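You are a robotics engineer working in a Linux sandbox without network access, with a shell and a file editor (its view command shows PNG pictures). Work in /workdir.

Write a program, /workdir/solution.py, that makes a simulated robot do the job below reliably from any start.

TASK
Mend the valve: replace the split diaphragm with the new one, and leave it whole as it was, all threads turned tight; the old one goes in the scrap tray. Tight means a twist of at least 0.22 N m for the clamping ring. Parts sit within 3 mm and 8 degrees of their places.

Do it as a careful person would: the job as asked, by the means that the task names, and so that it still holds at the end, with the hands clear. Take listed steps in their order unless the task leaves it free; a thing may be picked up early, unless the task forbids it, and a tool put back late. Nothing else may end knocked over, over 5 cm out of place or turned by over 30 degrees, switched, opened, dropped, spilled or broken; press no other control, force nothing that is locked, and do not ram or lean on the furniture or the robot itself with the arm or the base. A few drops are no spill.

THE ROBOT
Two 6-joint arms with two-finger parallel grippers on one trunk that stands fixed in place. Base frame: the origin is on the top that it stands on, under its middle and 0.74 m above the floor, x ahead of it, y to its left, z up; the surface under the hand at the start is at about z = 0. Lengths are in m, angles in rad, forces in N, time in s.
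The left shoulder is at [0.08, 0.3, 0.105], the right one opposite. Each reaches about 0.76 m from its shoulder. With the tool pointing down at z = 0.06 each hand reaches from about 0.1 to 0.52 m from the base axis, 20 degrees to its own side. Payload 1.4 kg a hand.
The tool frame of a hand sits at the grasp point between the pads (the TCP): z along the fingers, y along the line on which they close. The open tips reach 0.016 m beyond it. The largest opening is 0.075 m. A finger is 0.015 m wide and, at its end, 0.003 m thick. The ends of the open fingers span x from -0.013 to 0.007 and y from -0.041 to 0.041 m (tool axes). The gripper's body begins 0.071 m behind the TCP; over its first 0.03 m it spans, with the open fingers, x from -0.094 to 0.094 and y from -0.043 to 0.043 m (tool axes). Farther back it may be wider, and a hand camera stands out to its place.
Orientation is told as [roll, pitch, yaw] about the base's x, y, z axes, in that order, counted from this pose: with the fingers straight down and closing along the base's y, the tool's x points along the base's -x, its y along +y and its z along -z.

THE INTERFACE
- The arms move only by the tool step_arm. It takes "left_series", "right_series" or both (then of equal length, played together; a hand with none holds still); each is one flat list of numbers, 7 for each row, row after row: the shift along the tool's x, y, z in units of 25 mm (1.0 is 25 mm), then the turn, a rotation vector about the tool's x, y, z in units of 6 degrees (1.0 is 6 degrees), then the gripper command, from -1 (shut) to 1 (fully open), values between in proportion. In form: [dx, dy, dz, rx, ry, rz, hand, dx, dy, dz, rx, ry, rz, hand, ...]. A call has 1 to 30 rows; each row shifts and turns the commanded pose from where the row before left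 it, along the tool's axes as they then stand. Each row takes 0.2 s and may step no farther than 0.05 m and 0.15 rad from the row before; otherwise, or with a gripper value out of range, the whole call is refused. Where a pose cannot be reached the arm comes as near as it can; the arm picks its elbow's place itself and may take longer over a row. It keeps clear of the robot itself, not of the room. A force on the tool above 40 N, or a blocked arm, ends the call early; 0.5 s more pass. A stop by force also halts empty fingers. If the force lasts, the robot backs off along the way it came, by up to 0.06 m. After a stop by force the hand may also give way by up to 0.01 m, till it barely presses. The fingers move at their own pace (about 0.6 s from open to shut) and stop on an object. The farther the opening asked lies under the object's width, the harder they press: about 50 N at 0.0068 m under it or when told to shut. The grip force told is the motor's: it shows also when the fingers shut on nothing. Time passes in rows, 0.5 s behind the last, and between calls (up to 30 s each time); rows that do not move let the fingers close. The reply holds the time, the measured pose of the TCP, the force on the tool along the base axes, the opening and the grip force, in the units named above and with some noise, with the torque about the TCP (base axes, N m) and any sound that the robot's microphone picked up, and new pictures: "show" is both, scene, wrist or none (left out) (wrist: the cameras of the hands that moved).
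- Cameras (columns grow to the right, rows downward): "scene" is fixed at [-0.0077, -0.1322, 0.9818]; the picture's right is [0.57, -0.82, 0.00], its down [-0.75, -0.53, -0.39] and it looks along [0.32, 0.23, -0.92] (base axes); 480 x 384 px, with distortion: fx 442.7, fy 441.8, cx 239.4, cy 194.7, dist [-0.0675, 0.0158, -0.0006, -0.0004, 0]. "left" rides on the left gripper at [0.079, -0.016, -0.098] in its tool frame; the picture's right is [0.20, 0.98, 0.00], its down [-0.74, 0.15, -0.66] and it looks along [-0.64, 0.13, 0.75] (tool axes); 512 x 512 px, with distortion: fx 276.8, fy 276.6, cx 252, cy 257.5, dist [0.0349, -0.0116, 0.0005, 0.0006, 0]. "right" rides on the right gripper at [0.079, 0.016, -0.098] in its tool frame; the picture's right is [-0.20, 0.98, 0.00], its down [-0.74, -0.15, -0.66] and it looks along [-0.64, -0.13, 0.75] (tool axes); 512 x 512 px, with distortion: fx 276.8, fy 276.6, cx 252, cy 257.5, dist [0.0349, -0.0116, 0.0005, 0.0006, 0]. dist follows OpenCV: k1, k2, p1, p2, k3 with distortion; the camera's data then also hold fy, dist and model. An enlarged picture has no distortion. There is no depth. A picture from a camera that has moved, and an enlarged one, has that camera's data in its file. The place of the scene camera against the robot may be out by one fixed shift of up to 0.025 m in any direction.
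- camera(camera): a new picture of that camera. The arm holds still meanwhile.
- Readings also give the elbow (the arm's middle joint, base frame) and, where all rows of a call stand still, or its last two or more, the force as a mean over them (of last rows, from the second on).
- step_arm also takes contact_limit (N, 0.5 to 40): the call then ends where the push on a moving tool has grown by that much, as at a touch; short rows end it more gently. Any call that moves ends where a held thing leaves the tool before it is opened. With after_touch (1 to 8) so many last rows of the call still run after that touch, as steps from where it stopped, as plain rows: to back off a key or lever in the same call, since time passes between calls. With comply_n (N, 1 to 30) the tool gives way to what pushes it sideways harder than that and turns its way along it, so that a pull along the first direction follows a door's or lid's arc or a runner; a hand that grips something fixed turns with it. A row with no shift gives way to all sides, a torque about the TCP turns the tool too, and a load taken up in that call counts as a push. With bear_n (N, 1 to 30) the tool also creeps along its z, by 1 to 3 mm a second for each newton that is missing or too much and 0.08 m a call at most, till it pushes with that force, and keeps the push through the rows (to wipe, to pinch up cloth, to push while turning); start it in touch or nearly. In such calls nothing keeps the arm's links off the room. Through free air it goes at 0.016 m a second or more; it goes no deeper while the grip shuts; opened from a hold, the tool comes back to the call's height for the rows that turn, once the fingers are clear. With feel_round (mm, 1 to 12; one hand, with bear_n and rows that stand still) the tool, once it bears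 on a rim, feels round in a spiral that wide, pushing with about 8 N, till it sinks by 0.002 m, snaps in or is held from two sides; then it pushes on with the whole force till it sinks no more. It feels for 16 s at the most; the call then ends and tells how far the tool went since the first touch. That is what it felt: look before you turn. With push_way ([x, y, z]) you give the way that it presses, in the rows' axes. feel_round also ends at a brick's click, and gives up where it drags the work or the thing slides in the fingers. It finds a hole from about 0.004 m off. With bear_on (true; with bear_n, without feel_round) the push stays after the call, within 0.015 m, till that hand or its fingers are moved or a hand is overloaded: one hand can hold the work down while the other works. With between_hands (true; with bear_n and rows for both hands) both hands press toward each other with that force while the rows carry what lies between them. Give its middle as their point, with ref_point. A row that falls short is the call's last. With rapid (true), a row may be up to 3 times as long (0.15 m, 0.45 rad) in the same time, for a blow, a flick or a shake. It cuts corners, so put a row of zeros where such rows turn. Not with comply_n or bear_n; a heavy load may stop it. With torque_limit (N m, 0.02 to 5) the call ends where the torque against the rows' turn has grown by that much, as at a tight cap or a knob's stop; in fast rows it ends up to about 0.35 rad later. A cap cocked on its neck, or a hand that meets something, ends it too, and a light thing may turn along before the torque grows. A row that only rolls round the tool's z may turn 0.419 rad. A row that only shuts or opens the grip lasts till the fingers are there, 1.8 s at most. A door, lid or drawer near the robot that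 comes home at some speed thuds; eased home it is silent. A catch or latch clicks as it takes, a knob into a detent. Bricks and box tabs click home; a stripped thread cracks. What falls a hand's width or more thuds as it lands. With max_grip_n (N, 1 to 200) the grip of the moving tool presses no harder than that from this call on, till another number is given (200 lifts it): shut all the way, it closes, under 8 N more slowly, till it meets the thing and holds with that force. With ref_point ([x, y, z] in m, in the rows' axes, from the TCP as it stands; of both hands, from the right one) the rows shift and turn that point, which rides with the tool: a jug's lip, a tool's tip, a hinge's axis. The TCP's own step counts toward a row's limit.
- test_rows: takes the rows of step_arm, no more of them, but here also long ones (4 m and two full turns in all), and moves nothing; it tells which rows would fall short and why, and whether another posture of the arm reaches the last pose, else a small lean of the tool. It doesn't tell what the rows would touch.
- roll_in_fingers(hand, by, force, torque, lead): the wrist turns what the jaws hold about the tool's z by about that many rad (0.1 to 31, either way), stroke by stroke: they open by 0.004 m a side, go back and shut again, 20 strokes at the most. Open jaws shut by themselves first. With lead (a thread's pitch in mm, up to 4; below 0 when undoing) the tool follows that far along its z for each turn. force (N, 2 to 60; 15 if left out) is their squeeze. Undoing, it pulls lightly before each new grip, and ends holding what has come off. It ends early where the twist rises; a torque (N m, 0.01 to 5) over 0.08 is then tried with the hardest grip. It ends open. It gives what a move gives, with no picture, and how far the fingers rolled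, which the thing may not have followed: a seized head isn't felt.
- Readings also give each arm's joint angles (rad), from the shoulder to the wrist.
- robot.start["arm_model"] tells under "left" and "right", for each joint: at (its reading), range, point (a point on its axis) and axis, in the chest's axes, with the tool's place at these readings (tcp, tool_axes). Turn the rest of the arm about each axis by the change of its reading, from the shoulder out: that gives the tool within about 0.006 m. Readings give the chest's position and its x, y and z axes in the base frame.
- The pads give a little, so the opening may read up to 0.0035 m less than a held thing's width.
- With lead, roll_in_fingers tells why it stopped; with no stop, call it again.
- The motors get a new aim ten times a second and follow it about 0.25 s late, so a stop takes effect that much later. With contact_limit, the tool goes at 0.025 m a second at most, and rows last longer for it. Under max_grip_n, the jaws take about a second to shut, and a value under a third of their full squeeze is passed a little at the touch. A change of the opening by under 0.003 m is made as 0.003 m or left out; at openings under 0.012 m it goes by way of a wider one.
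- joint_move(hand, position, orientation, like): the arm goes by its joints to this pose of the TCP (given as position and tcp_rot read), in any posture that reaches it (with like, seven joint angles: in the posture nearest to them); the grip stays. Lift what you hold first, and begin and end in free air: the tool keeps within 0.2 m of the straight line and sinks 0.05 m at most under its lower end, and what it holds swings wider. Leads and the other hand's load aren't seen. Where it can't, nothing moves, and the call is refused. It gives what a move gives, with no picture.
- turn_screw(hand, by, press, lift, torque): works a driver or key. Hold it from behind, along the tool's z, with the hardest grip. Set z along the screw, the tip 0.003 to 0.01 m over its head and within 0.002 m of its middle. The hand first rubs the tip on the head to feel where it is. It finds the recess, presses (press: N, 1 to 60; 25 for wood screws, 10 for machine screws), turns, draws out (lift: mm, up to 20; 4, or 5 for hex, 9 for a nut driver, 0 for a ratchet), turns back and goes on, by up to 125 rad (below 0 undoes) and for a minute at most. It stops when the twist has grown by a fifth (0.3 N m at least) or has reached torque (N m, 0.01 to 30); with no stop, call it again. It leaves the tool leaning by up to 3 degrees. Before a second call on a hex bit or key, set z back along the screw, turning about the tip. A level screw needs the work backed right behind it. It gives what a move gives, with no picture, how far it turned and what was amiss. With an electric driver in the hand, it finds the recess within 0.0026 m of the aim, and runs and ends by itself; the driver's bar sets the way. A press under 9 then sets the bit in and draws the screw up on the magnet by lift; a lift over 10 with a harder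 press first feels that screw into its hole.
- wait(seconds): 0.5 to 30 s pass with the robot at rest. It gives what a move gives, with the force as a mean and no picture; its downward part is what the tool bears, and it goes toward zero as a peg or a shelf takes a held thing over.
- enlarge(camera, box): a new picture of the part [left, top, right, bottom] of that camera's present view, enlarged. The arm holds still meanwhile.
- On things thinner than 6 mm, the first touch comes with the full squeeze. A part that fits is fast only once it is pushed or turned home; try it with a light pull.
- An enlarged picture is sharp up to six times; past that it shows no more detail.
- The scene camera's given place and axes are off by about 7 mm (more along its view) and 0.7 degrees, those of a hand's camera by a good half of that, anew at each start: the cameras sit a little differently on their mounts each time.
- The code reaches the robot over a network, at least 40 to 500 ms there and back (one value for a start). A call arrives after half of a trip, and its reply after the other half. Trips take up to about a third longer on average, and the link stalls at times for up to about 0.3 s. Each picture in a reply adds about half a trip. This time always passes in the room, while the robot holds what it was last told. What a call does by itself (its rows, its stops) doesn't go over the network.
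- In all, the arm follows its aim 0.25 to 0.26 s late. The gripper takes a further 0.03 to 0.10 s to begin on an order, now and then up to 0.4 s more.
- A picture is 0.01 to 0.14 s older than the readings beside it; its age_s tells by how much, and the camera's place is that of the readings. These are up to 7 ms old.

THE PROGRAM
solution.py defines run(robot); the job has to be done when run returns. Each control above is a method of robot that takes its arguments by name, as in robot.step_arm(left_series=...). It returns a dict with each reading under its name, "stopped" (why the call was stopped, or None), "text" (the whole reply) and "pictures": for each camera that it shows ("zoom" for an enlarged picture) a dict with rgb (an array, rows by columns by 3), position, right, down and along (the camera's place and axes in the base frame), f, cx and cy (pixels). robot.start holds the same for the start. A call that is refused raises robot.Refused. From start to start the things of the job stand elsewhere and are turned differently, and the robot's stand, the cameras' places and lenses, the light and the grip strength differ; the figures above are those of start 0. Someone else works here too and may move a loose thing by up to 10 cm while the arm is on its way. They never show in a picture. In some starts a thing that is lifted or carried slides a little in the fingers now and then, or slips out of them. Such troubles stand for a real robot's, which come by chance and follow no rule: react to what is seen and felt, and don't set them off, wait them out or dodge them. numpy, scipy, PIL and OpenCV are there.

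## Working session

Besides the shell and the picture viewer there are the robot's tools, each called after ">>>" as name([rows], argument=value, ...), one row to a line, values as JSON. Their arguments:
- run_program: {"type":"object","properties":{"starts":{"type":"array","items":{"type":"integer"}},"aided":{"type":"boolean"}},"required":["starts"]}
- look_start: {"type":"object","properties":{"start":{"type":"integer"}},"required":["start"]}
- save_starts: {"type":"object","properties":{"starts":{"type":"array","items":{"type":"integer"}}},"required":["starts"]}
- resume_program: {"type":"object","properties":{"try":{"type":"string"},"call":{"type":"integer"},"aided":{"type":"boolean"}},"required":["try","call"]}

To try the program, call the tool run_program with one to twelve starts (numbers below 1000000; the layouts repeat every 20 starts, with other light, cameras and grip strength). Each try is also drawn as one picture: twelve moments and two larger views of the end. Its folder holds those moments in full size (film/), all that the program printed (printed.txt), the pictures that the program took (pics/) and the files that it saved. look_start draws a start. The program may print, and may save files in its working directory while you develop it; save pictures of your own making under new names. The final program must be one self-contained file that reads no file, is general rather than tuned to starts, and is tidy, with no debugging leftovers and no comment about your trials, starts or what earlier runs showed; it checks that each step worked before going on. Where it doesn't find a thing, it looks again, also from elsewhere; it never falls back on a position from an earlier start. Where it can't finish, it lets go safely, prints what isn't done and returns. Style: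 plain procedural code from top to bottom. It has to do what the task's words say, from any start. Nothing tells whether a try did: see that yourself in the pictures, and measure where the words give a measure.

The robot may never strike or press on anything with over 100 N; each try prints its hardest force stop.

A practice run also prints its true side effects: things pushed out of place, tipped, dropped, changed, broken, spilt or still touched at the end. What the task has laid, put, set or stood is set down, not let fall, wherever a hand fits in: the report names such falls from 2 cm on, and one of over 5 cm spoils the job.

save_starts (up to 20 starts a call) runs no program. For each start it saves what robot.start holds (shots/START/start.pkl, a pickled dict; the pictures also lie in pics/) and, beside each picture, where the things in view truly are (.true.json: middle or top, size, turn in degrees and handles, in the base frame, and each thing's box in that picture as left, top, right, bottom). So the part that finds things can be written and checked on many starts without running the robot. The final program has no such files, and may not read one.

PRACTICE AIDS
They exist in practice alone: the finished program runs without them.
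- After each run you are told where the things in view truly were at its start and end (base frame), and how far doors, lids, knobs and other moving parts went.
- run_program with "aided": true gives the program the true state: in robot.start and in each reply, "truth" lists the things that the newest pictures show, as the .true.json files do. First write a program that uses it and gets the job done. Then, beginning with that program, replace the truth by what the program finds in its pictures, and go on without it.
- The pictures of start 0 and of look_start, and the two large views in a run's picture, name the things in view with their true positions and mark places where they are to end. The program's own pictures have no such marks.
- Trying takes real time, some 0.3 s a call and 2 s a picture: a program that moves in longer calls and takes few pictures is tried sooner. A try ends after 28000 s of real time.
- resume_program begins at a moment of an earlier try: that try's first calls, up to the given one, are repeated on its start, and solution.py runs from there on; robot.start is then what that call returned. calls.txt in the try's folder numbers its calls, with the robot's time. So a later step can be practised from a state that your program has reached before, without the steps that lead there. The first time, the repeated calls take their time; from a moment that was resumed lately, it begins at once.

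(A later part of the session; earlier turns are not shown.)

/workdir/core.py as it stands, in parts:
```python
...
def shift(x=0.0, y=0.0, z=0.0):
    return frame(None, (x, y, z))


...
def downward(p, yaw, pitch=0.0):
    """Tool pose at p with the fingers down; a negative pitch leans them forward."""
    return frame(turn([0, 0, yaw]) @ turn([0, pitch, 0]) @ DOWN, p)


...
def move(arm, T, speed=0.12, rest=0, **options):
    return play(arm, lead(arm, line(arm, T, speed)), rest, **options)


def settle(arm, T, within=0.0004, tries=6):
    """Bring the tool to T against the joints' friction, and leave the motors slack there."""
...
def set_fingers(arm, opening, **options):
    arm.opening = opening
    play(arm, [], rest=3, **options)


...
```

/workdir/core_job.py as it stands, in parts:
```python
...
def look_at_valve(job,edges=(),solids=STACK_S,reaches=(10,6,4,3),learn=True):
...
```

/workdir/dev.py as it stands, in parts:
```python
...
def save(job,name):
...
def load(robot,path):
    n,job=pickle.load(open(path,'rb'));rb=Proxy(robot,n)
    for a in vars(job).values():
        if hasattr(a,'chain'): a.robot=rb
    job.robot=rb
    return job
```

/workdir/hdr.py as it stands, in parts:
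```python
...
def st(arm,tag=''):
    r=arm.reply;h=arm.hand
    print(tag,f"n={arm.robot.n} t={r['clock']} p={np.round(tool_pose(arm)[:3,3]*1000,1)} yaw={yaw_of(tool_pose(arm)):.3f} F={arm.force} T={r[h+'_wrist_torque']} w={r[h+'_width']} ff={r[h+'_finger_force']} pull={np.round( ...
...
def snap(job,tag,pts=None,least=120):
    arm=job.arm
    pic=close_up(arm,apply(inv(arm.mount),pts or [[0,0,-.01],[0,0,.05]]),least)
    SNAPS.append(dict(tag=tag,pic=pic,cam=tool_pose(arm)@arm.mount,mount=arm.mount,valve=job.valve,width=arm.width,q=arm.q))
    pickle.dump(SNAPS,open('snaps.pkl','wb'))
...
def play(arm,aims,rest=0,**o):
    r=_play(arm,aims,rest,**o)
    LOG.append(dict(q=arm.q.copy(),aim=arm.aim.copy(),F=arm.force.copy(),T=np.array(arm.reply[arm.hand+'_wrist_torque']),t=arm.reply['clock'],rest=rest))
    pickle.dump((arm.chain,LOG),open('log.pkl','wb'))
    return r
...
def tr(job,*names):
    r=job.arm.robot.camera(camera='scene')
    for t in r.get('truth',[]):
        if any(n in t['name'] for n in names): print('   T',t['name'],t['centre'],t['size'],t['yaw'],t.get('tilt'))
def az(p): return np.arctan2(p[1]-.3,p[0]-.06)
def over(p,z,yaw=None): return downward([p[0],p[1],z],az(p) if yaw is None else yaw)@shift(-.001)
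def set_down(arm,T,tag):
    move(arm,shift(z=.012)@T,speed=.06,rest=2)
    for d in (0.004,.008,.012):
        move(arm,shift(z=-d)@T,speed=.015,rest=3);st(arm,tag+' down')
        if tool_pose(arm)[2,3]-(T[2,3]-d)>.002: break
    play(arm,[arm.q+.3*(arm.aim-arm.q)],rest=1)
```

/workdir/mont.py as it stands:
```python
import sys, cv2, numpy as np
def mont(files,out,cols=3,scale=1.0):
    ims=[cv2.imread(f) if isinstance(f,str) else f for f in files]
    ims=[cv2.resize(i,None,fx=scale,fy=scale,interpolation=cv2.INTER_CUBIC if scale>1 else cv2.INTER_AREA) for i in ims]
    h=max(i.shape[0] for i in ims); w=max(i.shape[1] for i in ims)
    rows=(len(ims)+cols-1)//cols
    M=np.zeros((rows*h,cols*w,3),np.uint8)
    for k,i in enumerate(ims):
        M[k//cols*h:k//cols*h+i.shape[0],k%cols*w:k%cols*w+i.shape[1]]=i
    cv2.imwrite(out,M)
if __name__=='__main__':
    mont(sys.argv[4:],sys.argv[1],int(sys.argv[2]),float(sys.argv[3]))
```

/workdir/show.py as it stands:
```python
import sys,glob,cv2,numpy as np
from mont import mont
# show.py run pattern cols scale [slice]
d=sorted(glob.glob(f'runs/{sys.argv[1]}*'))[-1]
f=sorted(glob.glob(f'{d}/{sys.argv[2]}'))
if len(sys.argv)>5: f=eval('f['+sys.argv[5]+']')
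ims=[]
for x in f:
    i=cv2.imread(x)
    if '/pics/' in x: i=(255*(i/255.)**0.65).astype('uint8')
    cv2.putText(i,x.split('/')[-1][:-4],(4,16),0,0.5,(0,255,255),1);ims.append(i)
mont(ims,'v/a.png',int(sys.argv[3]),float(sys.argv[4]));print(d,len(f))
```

```bash
cd /workdir && cut -c1-170 runs/015_start0/printed.txt | head -24; python show.py 015 'pics/*zoom.png' 4 0.7 '-8:'
```

```text
   T clamping ring [0.198, 0.054, 0.051] [0.05, 0.05, 0.02] -95.0 0
turn n=265 t=412.5 p=[209.1  61.4  59.5] yaw=-1.628 F=[ 1.29  1.41 -3.95] T=[0.12, 0.47, -0.06] w=0.049 ff=49.8 pull=[ -7.   3. -29.  23.   6.  25.]
turn n=266 t=415.1 p=[209.7  61.5  59.7] yaw=-1.024 F=[ 1.91 -0.58 -2.18] T=[-0.21, 0.39, -0.05] w=0.049 ff=49.5 pull=[ -4. -27.  -7.  15.   7.  23.]
turn n=267 t=417.7 p=[209.8  61.6  59.6] yaw=-0.425 F=[ 1.62  0.15 -3.41] T=[-0.37, 0.22, -0.07] w=0.049 ff=49.2 pull=[ -6. -36.   1.   8.   7.  21.]
turn n=268 t=420.3 p=[209.6  62.1  59.5] yaw=0.170 F=[ 0.63 -0.06 -4.99] T=[-0.52, -0.04, -0.08] w=0.049 ff=49.1 pull=[-13. -32.  -1.  12.  -4.  20.]
   T clamping ring [0.198, 0.054, 0.051] [0.05, 0.05, 0.02] 42.0 0
turn n=277 t=436.8 p=[209.1  62.1  59.5] yaw=-1.627 F=[-0.06  1.13 -3.96] T=[0.24, 0.34, -0.05] w=0.0486 ff=50.3 pull=[ -8.   4. -29.  21.  -7.  27.]
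turn n=278 t=439.3 p=[209.3  61.9  59.8] yaw=-1.022 F=[ 1.92 -0.66 -2.94] T=[-0.12, 0.45, -0.06] w=0.0486 ff=49.9 pull=[ -7. -27.  -8.  14.   8.  23.]
turn n=279 t=441.9 p=[209.1  61.9  59.3] yaw=-0.428 F=[ 1.61  0.06 -4.84] T=[-0.62, 0.28, -0.02] w=0.0486 ff=50.4 pull=[ -6. -33.  -4.  11.   8.  28.]
turn n=280 t=444.5 p=[209.1  62.1  58.9] yaw=0.169 F=[ 0.68  1.04 -5.84] T=[-0.76, -0.01, -0.06] w=0.0486 ff=49.7 pull=[ -9. -34.  -5.  15.   8.  29.]
   T clamping ring [0.198, 0.054, 0.052] [0.05, 0.05, 0.02] 178.0 0
turn n=288 t=459.2 p=[208.8  63.   59.6] yaw=-1.621 F=[-0.05  1.96 -3.95] T=[0.01, 0.2, -0.07] w=0.049 ff=49.8 pull=[ -4.  10. -35.  24.  -6.  24.]
turn n=289 t=461.8 p=[208.4  62.4  59.3] yaw=-1.023 F=[-0.59  3.25 -4.56] T=[-0.29, 0.26, -0.07] w=0.049 ff=50.3 pull=[ -7.   8. -34.  11.   7.  23.]
turn n=290 t=464.4 p=[208.8  62.1  59.3] yaw=-0.425 F=[ 1.44  0.08 -4.91] T=[-0.54, 0.18, -0.03] w=0.049 ff=49.8 pull=[ -7. -36.  -2.   8.  11.  25.]
turn n=291 t=466.9 p=[208.5  62.   58.8] yaw=0.171 F=[ 0.26 -0.87 -5.69] T=[-0.56, -0.09, -0.03] w=0.049 ff=50.2 pull=[-11. -34.  -5.  14.   8.  25.]
   T clamping ring [0.198, 0.054, 0.052] [0.05, 0.05, 0.02] -46.0 0
turn n=300 t=483.7 p=[209.   62.5  59. ] yaw=-1.619 F=[-0.24  1.81 -4.03] T=[0.06, 0.19, -0.08] w=0.049 ff=50.0 pull=[ -5.   7. -33.  23.  -3.  21.]
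turn n=301 t=486.2 p=[209.1  62.2  58.9] yaw=-1.023 F=[-1.05  1.68 -5.1 ] T=[-0.13, 0.14, -0.06] w=0.049 ff=49.6 pull=[ -6.   9. -35.  15.   8.  25.]
turn n=302 t=488.8 p=[208.9  62.3  58.9] yaw=-0.425 F=[ 1.07 -0.61 -4.58] T=[-0.31, 0.17, -0.04] w=0.049 ff=49.2 pull=[ -8. -34.  -3.  10.  10.  25.]
turn n=303 t=491.4 p=[208.7  62.1  58.4] yaw=0.178 F=[ 0.47 -2.03 -5.64] T=[-0.23, 0.13, -0.01] w=0.049 ff=49.5 pull=[-10. -31.  -8.  18.   8.  20.]
   T clamping ring [0.198, 0.054, 0.053] [0.05, 0.05, 0.02] 89.0 0
turn n=315 t=513.2 p=[209.3  62.5  61.1] yaw=-1.625 F=[-0.79  2.04 -5.44] T=[0.1, -0.02, -0.08] w=0.049 ff=50.6 pull=[ -7.   6. -40.  24.  -6.  23.]
turn n=316 t=515.8 p=[209.1  62.4  61.2] yaw=-1.019 F=[-1.08  1.58 -9.14] T=[-0.01, 0.15, -0.05] w=0.049 ff=49.9 pull=[ -6. -24. -41.  14.  -4.  19.]
turn n=317 t=518.4 p=[208.9  62.4  60.7] yaw=-0.425 F=[ 1.02 -0.42 -3.35] T=[-0.47, 0.17, -0.06] w=0.049 ff=50.2 pull=[ -7. -32.   3.  10.   6.  23.]
runs/015_start0 7
```

View /workdir/v/a.png

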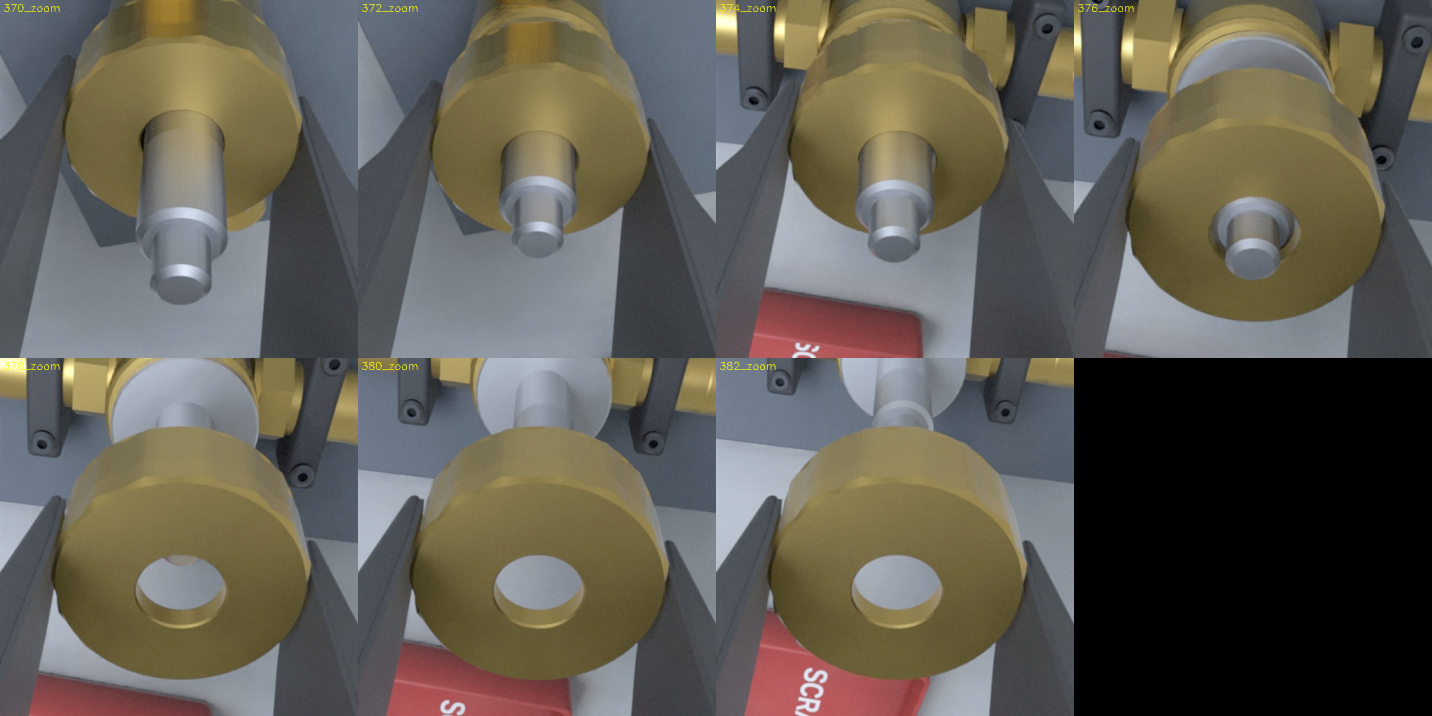

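```bash
cd /workdir && cat hdr.py > solution.py && cat >> solution.py <<'EOF'
def run(robot):
    job=load(robot,'/workdir/runs/015_start0/ring.pkl');arm=job.arm
    V=job.valve[:3,3].copy()
    p=[.36,.29]
    move(arm,over(p,.15),speed=.15);arm.bias=job.bias;snap(job,'ring carried',[[0,0,-.03],[0,0,.05]])
    set_down(arm,over(p,.059-.0435+.005),'ring')
    set_fingers(arm,.065);snap(job,'ring open',[[0,0,-.03],[0,0,.05]])
    move(arm,over(p,.06),speed=.06,rest=3);snap(job,'ring parked',[[0,0,0],[0,0,.09]])
    move(arm,over(p,.14));arm.opening=.04
    move(arm,over(V,.14),speed=.15,rest=3);tr(job,'ring','tube')
    look_at_valve(job);snap(job,'tube top',[[0,0,0],[0,0,.12]])
    for y in (-1,1,0):
        move(arm,over(V,.12,az(V)+y),speed=.05,rest=3);look_at_valve(job);snap(job,'tube top',[[0,0,0],[0,0,.11]])
    settle(arm,over(V,.12))
    move(arm,over(V,.092),speed=.015);settle(arm,over(V,.092));look_at_valve(job);snap(job,'tube',[[0,0,-.03],[0,0,.08]])
    set_fingers(arm,0,max_grip_n=30);play(arm,[],rest=5);st(arm,'grip');snap(job,'tube grip',[[0,0,-.03],[0,0,.08]])
    for z in (.105,.12,.135,.15):
        move(arm,over(V,z),speed=.02,rest=3);st(arm,'lift');snap(job,'tube lifted',[[0,0,-.03],[0,0,.12]])
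    look_at_valve(job,learn=False);tr(job,'tube','dia')
    p=[.26,.29]
    move(arm,over(p,.15),speed=.15);arm.bias=job.bias;snap(job,'tube carried',[[0,0,-.03],[0,0,.07]])
    set_down(arm,over(p,.092-.048+.005),'tube')
    set_fingers(arm,.04);snap(job,'tube open',[[0,0,-.03],[0,0,.07]])
    move(arm,over(p,.09),speed=.06,rest=3);snap(job,'tube parked',[[0,0,0],[0,0,.11]])
    move(arm,over(p,.14))
    move(arm,over(V,.14),speed=.15,rest=3);tr(job,'tube','dia')
    for y in (-1,1,0):
        move(arm,over(V,.10,az(V)+y),speed=.05,rest=3);look_at_valve(job,solids=[]);snap(job,'dia top',[[0,0,0.01],[0,0,.09]])
    save(job,'dia')
EOF
```

```text
(no output)
```

>>> resume_program(try="015_start0", call=333, aided=true)

```text
start 0: the program ran to its end; ended at 638 s after 67 calls; force stops 0; side effects: none; picture: runs/016_start0/film.png
truly, at the start (base frame, m): returned valve body middle [0.198, 0.054, 0.024], turned -145.0 degrees; new diaphragm middle [0.281, 0.202, 0.019], turned 41.0 degrees; solenoid coil middle [0.2, 0.051, 0.077], turned -145.0 degrees; clamping ring middle [0.198, 0.054, 0.049], turned -145.0 degrees; coil cap middle [0.198, 0.054, 0.104], turned -145.0 degrees; scrap tray top [0.306, -0.139, 0.004], turned -61.0 degrees; valve repair tray middle [0.298, 0.293, 0.006], turned -94.0 degrees; scrap tray middle [0.306, -0.139, 0.014], turned -61.0 degrees; solenoid valve leaflet middle [0.603, 0.131, 0.133], turned -94.0 degrees
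truly, at the end (base frame, m): returned valve body middle [0.198, 0.054, 0.024], turned -145.0 degrees; core tube middle [0.253, 0.284, 0.034], turned -90.0 degrees; solenoid coil middle [0.357, 0.374, 0.024], turned -73.0 degrees; clamping ring middle [0.351, 0.285, 0.015], turned -146.0 degrees; split diaphragm middle [0.199, 0.053, 0.056], turned -142.0 degrees; scrap tray top [0.306, -0.139, 0.004], turned -61.0 degrees; scrap tray middle [0.306, -0.139, 0.014], turned -61.0 degrees; valve repair tray middle [0.298, 0.293, 0.006], turned -94.0 degrees; solenoid valve leaflet middle [0.603, 0.131, 0.133], turned -94.0 degrees
ib [    0.1    -9.4    22.    -47.3    37.6   -33.9   209.7    61.8    -0.1 -2515. ] rms 0.94
  look 0.95 0.26 surprise [ 1.4  0.2 -0.6  0.8  1.2  7.5] tool in valve [ -0.9   1.5 119.8]
  calib [    0.1    -9.4    22.    -47.3    37.6   -34.3   209.6    61.8    -0.1 -2515.6] rms 0.95
  look 0.95 0.23 surprise [-0.   0.2 -0.1  2.4  0.2 -4.5] tool in valve [ 0.5  1.4 91.7]
  calib [    0.1    -9.5    21.8   -47.     37.6   -34.9   209.6    61.8    -0.  -2516.2] rms 0.95
grip n=367 t=591.2 p=[210.2  60.3  91.7] yaw=-1.017 F=[-0.13  0.47  0.2 ] T=[-0.03, 0.02, 0.0] w=0.0148 ff=29.9 pull=[-0.  2. -5.  3.  3.  2.]
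lift n=369 t=593.8 p=[210.6  61.2 102.5] yaw=-1.010 F=[-0.24  0.23 -1.67] T=[0.0, 0.01, -0.03] w=0.0148 ff=29.8 pull=[ -1. -16. -30.  17.   4.  12.]
lift n=371 t=596.5 p=[210.4  60.4 118.7] yaw=-1.013 F=[-0.22  0.58 -1.45] T=[-0.02, -0.04, -0.01] w=0.0148 ff=29.9 pull=[  5. -16. -23.  12.   4.  13.]
lift n=373 t=599.2 p=[210.4  60.4 132.1] yaw=-1.012 F=[-0.24  0.95 -1.58] T=[-0.03, 0.02, -0.01] w=0.0148 ff=29.9 pull=[ -1.   4. -30.  18.   2.  11.]
lift n=375 t=601.9 p=[210.4  60.8 148.8] yaw=-1.012 F=[-0.77  1.92 -1.55] T=[-0.01, -0.04, -0.04] w=0.0148 ff=29.5 pull=[ -2.  19. -27.  14.  -1.   7.]
  look 0.93 0.22 surprise [-0.7 -0.4  0.1 -1.8 -1.   0.8] tool in valve [  0.7   1.2 148.9]
   T core tube [0.198, 0.053, 0.134] [0.039, 0.039, 0.058] -145.0 0
   T split diaphragm [0.199, 0.053, 0.056] [0.033, 0.033, 0.028] -142.0 0
tube down n=382 t=611.2 p=[258.3 291.2  45.6] yaw=-0.052 F=[ 0.51 -0.26  4.67] T=[0.11, -0.09, -0.03] w=0.0148 ff=29.5 pull=[ -3.  12.  23. -22. -11.  12.]
tube down n=383 t=612.9 p=[258.2 290.9  45.5] yaw=-0.054 F=[ 1.14 -0.15  8.05] T=[0.13, -0.07, -0.04] w=0.0148 ff=29.9 pull=[ -0.   8.  34. -39. -10.  13.]
   T core tube [0.253, 0.284, 0.034] [0.039, 0.039, 0.058] -90.0 0
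   T split diaphragm [0.199, 0.053, 0.056] [0.033, 0.033, 0.028] -142.0 0
  look 0.97 0.28 surprise [-0.1  0.4 -0.9  3.3 -1.1  3.7] tool in valve [ 1.3 -0.8 96.8]
  calib [    0.2   -10.5    23.5   -47.5    37.7   -33.6   209.4    62.     -0.1 -2515.1] rms 0.97
  look 1.0 0.31 surprise [-0.1 -0.1  1.7 -5.4 -2.7 -8.9] tool in valve [  0.9  -0.4 101. ]
  calib [    0.1   -10.3    23.2   -47.7    37.6   -33.7   209.5    61.9    -0.1 -2515. ] rms 0.97
  look 0.94 0.24 surprise [ 1.3  1.2 -0.6  2.7  3.8  8.8] tool in valve [ -1.2   1.9 100.2]
  calib [    0.2   -10.4    23.6   -47.8    37.6   -34.6   209.4    61.9    -0.2 -2516.2] rms 1.02
CHECKPOINT dia call 400
```

```bash
cd /workdir && cut -c1-170 runs/016_start0/printed.txt | head -12; cat > snaps.py <<'EOF'
import sys,glob,cv2,pickle,numpy as np
from mont import mont
d=sorted(glob.glob(f'runs/{sys.argv[1]}*'))[-1]
S=list(enumerate(pickle.load(open(d+'/snaps.pkl','rb'))))
if len(sys.argv)>4: S=eval('S['+sys.argv[4]+']')
ims=[]
for k,s in S:
    i=(255*(s['pic']['rgb'][...,::-1]/255.)**0.65).astype('uint8').copy()
    cv2.putText(i,f"{k} {s['tag']}",(4,18),0,0.7,(0,255,255),2);ims.append(i)
mont(ims,'v/a.png',int(sys.argv[2]),float(sys.argv[3]));print(d,len(S))
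EOF
python snaps.py 016 5 0.6
```

```text
ring down n=337 t=548.2 p=[356.8 290.7  20.2] yaw=-0.038 F=[0.46 0.27 5.77] T=[0.16, -0.03, -0.02] w=0.049 ff=49.7 pull=[  2.  20.  26. -35.  -8.  15.]
   T core tube [0.2, 0.054, 0.077] [0.039, 0.039, 0.058] -145.0 0
   T clamping ring [0.351, 0.285, 0.015] [0.05, 0.05, 0.02] -146.0 0
  look 0.94 0.24 surprise [ 0.8 -0.1  0.2 -2.1  0.1  1.1] tool in valve [  0.7  -0.  138.5]
  calib [    0.2    -7.9    19.7   -46.5    37.6   -34.7   209.8    61.5     0.  -2516.1] rms 0.86
  look 0.94 0.25 surprise [-1.7  0.8 -1.2  7.2 -1.4 -0.2] tool in valve [  1.8  -4.4 117.2]
  calib [    0.2    -7.1    19.2   -46.6    37.7   -31.    209.8    61.3    -0.  -2512.4] rms 0.93
  look 1.0 0.35 surprise [ 0.3 -0.2  1.9 -7.3 -1.8 -4.9] tool in valve [ -0.2  -2.3 120.2]
  calib [    0.1    -9.4    22.    -47.3    37.6   -33.9   209.7    61.8    -0.1 -2515. ] rms 0.94
  look 0.95 0.26 surprise [ 1.4  0.2 -0.6  0.8  1.2  7.5] tool in valve [ -0.9   1.5 119.8]
  calib [    0.1    -9.4    22.    -47.3    37.6   -34.3   209.6    61.8    -0.1 -2515.6] rms 0.95
  look 0.95 0.23 surprise [-0.   0.2 -0.1  2.4  0.2 -4.5] tool in valve [ 0.5  1.4 91.7]
runs/016_start0 19
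```

View /workdir/v/a.png

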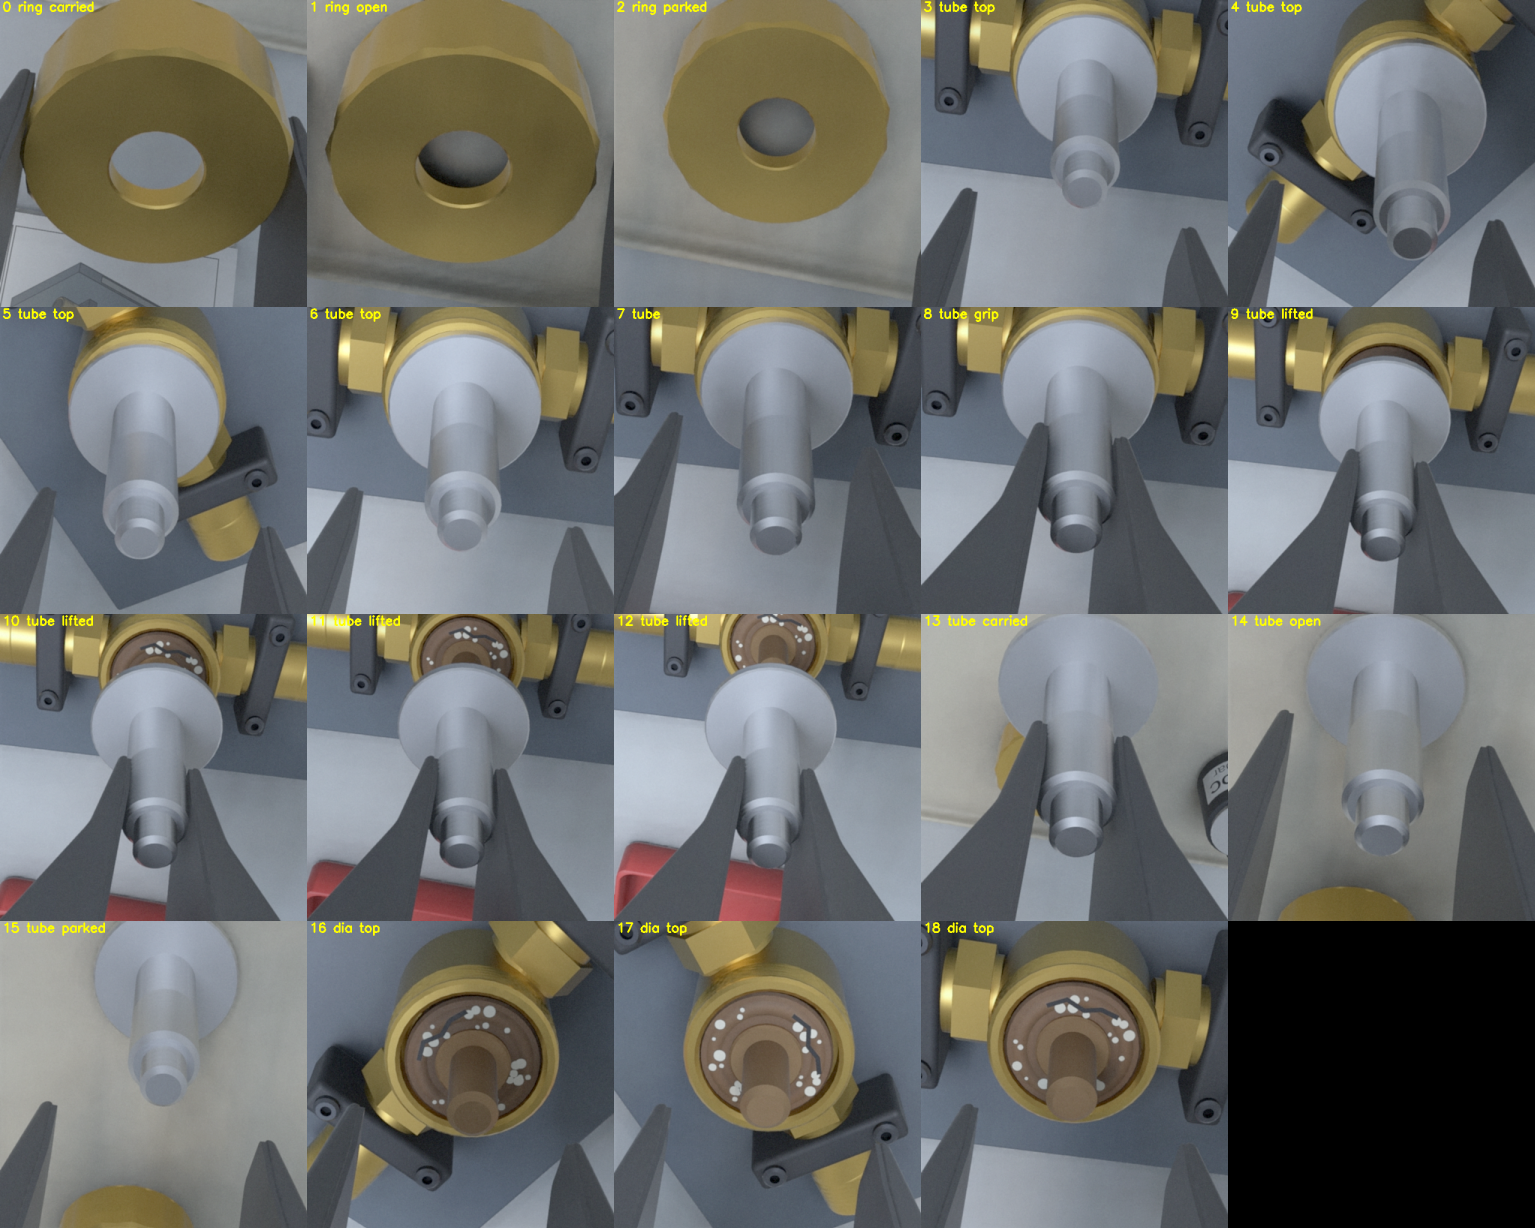

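```bash
cd /workdir && cat hdr.py > solution.py && cat >> solution.py <<'EOF'
def run(robot):
    job=load(robot,'/workdir/runs/016_start0/dia.pkl');arm=job.arm
    V=job.valve[:3,3].copy();tr(job,'tube','dia','ring')
    arm.opening=.03
    settle(arm,over(V,.10));look_at_valve(job,solids=[])
    move(arm,over(V,.068),speed=.015);settle(arm,over(V,.068));look_at_valve(job,solids=[]);snap(job,'old',[[0,0,-.02],[0,0,.06]])
    set_fingers(arm,0,max_grip_n=30);play(arm,[],rest=5);st(arm,'grip');snap(job,'old grip',[[0,0,-.02],[0,0,.06]])
    for z in (.08,.1,.12):
        move(arm,over(V,z),speed=.02,rest=3);st(arm,'lift');snap(job,'old lifted',[[0,0,-.02],[0,0,.1]])
    p=[.318,-.115]
    def lean(p,z,pitch): return downward([p[0],p[1],z],az(p),pitch)@shift(-.001)
    arm.bias=job.bias
    move(arm,lean(p,.1,-.3),speed=.15,rest=2);st(arm,'scrap');snap(job,'scrap',[[.1,.1,.1],[-.1,-.1,.1]])
    set_down(arm,lean(p,.068-.042+.008,-.3),'old')
    snap(job,'old down',[[0,0,-.02],[0,0,.06]]);set_fingers(arm,.03);snap(job,'old open',[[0,0,-.02],[0,0,.06]])
    move(arm,lean(p,.1,-.3),speed=.06,rest=2);snap(job,'scrap',[[.1,.1,.1],[-.1,-.1,.1]])
    move(arm,over(V,.12),speed=.15,rest=3);tr(job,'dia')
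    for y in (-1,1,0):
        move(arm,over(V,.09,az(V)+y),speed=.05,rest=3);look_at_valve(job,solids=[]);snap(job,'seat',[[0,0,0.01],[0,0,.09]])
    p=[.291,.209];arm.bias=job.bias
    move(arm,over(p,.12),speed=.1,rest=2);snap(job,'new',[[0,0,.05],[0,0,.14]])
    move(arm,over(p,.06),speed=.05,rest=2);snap(job,'new',[[0,0,.01],[0,0,.08]])
    save(job,'new')
EOF
```

```text
(no output)
```

>>> resume_program(try="016_start0", call=400, aided=true)

```text
start 0: the program ran to its end; ended at 712 s after 51 calls; force stops 0; side effects: none; picture: runs/017_start0/film.png
truly, at the start (base frame, m): returned valve body middle [0.198, 0.054, 0.024], turned -145.0 degrees; new diaphragm middle [0.281, 0.202, 0.019], turned 41.0 degrees; solenoid coil middle [0.2, 0.051, 0.077], turned -145.0 degrees; clamping ring middle [0.198, 0.054, 0.049], turned -145.0 degrees; coil cap middle [0.198, 0.054, 0.104], turned -145.0 degrees; scrap tray top [0.306, -0.139, 0.004], turned -61.0 degrees; valve repair tray middle [0.298, 0.293, 0.006], turned -94.0 degrees; scrap tray middle [0.306, -0.139, 0.014], turned -61.0 degrees; solenoid valve leaflet middle [0.603, 0.131, 0.133], turned -94.0 degrees
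truly, at the end (base frame, m): returned valve body middle [0.198, 0.054, 0.024], turned -145.0 degrees; new diaphragm middle [0.281, 0.202, 0.019], turned 41.0 degrees; core tube middle [0.253, 0.284, 0.034], turned -90.0 degrees; clamping ring middle [0.351, 0.285, 0.015], turned -146.0 degrees; coil cap middle [0.254, 0.373, 0.012], turned -66.0 degrees; split diaphragm middle [0.304, -0.127, 0.018], turned -140.0 degrees; scrap tray top [0.306, -0.139, 0.004], turned -61.0 degrees; valve repair tray middle [0.298, 0.293, 0.006], turned -94.0 degrees; scrap tray middle [0.306, -0.139, 0.014], turned -61.0 degrees; solenoid valve leaflet middle [0.603, 0.131, 0.133], turned -94.0 degrees
   T new diaphragm [0.281, 0.202, 0.019] [0.033, 0.033, 0.028] 41.0 0
   T core tube [0.253, 0.284, 0.034] [0.039, 0.039, 0.058] -90.0 0
   T clamping ring [0.351, 0.285, 0.015] [0.05, 0.05, 0.02] -146.0 0
   T split diaphragm [0.199, 0.053, 0.056] [0.033, 0.033, 0.028] -142.0 0
  look 0.95 0.21 surprise [-0.9 -0.6 -0.2  2.7 -1.5 -5. ] tool in valve [ 1.8  0.6 99.6]
  calib [    0.2   -10.3    23.7   -47.9    37.7   -34.9   209.4    61.9    -0.2 -2516.4] rms 1.01
  look 0.93 0.22 surprise [ 0.8 -0.5  0.1 -1.6  1.8  0.5] tool in valve [ 0.3  1.6 68.3]
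  calib [    0.1   -10.1    22.3   -46.7    37.6   -35.1   209.4    61.9     0.1 -2516.4] rms 1.01
grip n=419 t=666.2 p=[210.2  60.6  68.4] yaw=-1.013 F=[-0.14  0.19 -0.09] T=[0.0, 0.03, -0.03] w=0.0099 ff=28.4 pull=[ 1. -5.  5. -3.  3.  4.]
lift n=421 t=668.4 p=[209.4  61.7  78.2] yaw=-1.013 F=[ 0.   -0.1  -1.02] T=[0.0, 0.02, -0.01] w=0.0099 ff=28.9 pull=[  3. -17. -22.  11.  11.  11.]
lift n=423 t=671.4 p=[209.6  61.4  98.9] yaw=-1.013 F=[-0.03  0.29 -1.38] T=[-0.01, 0.01, 0.0] w=0.0099 ff=28.4 pull=[  1. -20. -16.   6.  11.  11.]
lift n=425 t=674.3 p=[210.4  60.9 119.8] yaw=-1.011 F=[ 0.14  0.09 -1.16] T=[-0.03, 0.02, -0.02] w=0.0099 ff=28.9 pull=[  3. -14. -18.  11.  10.  10.]
scrap n=427 t=677.2 p=[ 315.9 -117.8  103.8] yaw=-1.017 F=[-1.53  2.98 -1.7 ] T=[-0.02, 0.0, -0.01] w=0.0099 ff=28.3 pull=[-2. 12.  3. -5.  9. -8.]
old down n=430 t=681.9 p=[ 313.5 -114.2   37.2] yaw=-1.020 F=[ 0.95 -1.96  4.19] T=[0.07, 0.06, 0.0] w=0.0099 ff=27.9 pull=[-10.  -7.  29. -41.  10.  -1.]
   T new diaphragm [0.281, 0.202, 0.019] [0.033, 0.033, 0.028] 41.0 0
   T split diaphragm [0.304, -0.127, 0.018] [0.033, 0.033, 0.028] -140.0 0
  look 0.97 0.29 surprise [ 0.2  0.4 -0.4  2.5 -2.5  2.8] tool in valve [ 0.4 -0.9 88.6]
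  calib [    0.2   -11.5    24.1   -47.     37.8   -34.2   209.2    62.2     0.  -2515.7] rms 1.01
  look 1.0 0.31 surprise [ 0.1 -0.2  1.2 -4.8  1.6 -9. ] tool in valve [-0.  -0.1 91. ]
  calib [    0.2   -10.2    22.5   -46.8    37.7   -33.6   209.3    61.9     0.  -2514.9] rms 1.01
  look 0.94 0.23 surprise [ 0.9  0.7 -0.7  3.4  0.2  9.2] tool in valve [-0.3  1.  89.5]
  calib [    0.4   -10.2    22.5   -46.8    37.7   -34.1   209.2    61.9     0.  -2515.7] rms 1.03
CHECKPOINT new call 451
```

```bash
cd /workdir && cut -c1-170 runs/017_start0/printed.txt | head -12; python snaps.py 017 5 0.6
```

```text
   T new diaphragm [0.281, 0.202, 0.019] [0.033, 0.033, 0.028] 41.0 0
   T core tube [0.253, 0.284, 0.034] [0.039, 0.039, 0.058] -90.0 0
   T clamping ring [0.351, 0.285, 0.015] [0.05, 0.05, 0.02] -146.0 0
   T split diaphragm [0.199, 0.053, 0.056] [0.033, 0.033, 0.028] -142.0 0
  look 0.95 0.21 surprise [-0.9 -0.6 -0.2  2.7 -1.5 -5. ] tool in valve [ 1.8  0.6 99.6]
  calib [    0.2   -10.3    23.7   -47.9    37.7   -34.9   209.4    61.9    -0.2 -2516.4] rms 1.01
  look 0.93 0.22 surprise [ 0.8 -0.5  0.1 -1.6  1.8  0.5] tool in valve [ 0.3  1.6 68.3]
  calib [    0.1   -10.1    22.3   -46.7    37.6   -35.1   209.4    61.9     0.1 -2516.4] rms 1.01
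grip n=419 t=666.2 p=[210.2  60.6  68.4] yaw=-1.013 F=[-0.14  0.19 -0.09] T=[0.0, 0.03, -0.03] w=0.0099 ff=28.4 pull=[ 1. -5.  5. -3.  3.  4.]
lift n=421 t=668.4 p=[209.4  61.7  78.2] yaw=-1.013 F=[ 0.   -0.1  -1.02] T=[0.0, 0.02, -0.01] w=0.0099 ff=28.9 pull=[  3. -17. -22.  11.  11.  11.]
lift n=423 t=671.4 p=[209.6  61.4  98.9] yaw=-1.013 F=[-0.03  0.29 -1.38] T=[-0.01, 0.01, 0.0] w=0.0099 ff=28.4 pull=[  1. -20. -16.   6.  11.  11.]
lift n=425 t=674.3 p=[210.4  60.9 119.8] yaw=-1.011 F=[ 0.14  0.09 -1.16] T=[-0.03, 0.02, -0.02] w=0.0099 ff=28.9 pull=[  3. -14. -18.  11.  10.  10.]
runs/017_start0 14
```

View /workdir/v/a.png

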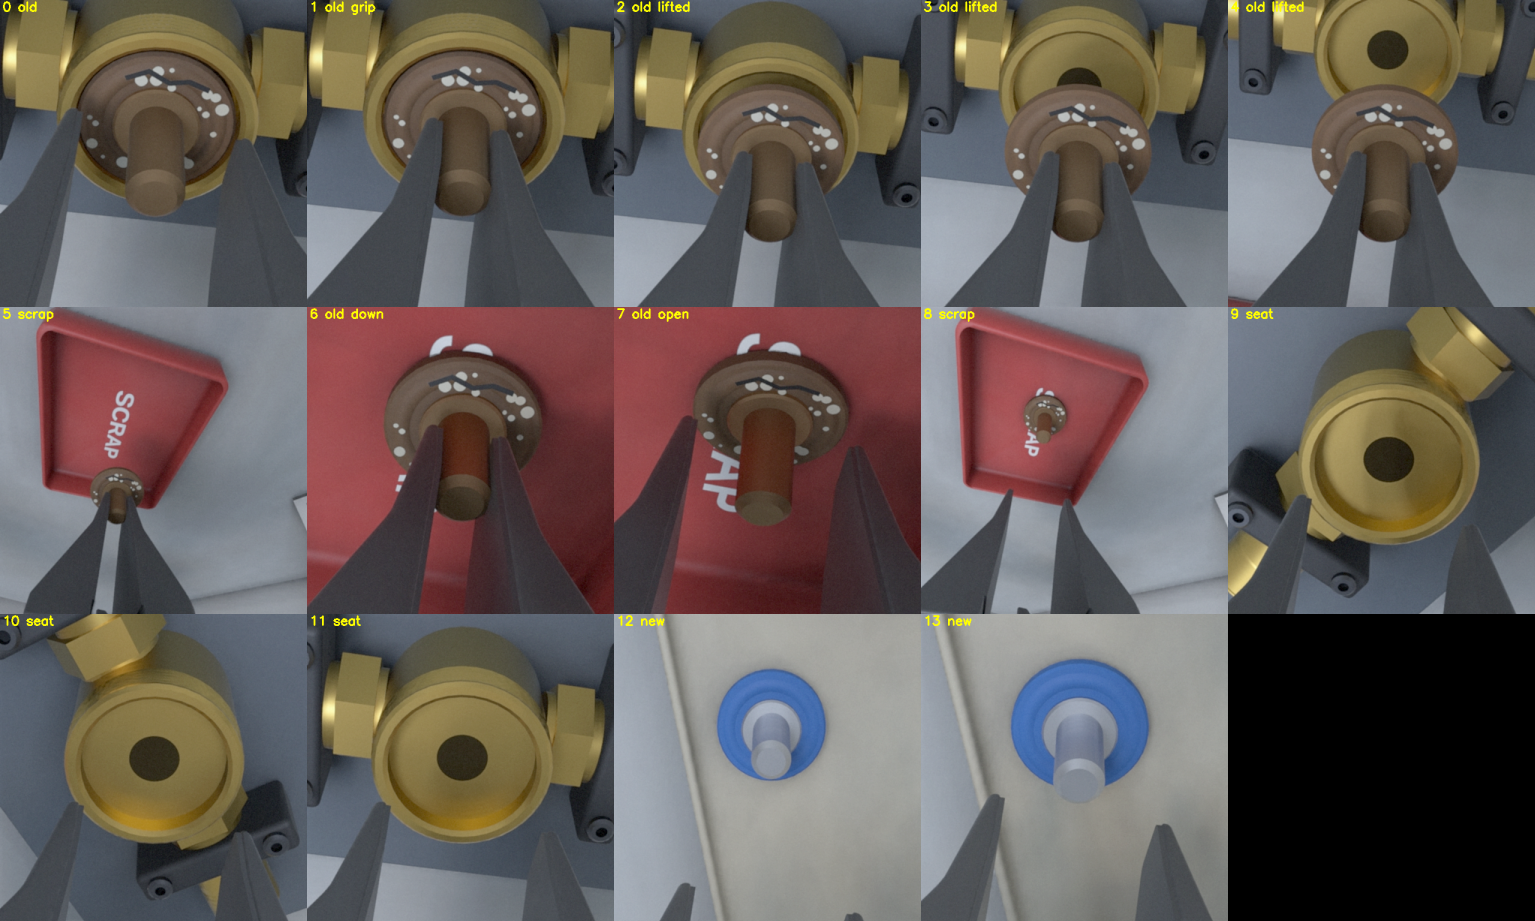

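```bash
cd /workdir && ls shots/0 shots/0/pics; python mont.py v/a.png 5 0.66 $(for i in $(seq 0 19); do ls shots/$i/pics/*scene.png; done); python mont.py v/b.png 5 0.6 $(for i in $(seq 0 19); do ls shots/$i/pics/*left.png; done)
```

```text
shots/0:
pics
start.pkl

shots/0/pics:
000_left.json
000_left.png
000_left.true.json
000_right.json
000_right.png
000_right.true.json
000_scene.json
000_scene.png
000_scene.true.json
```

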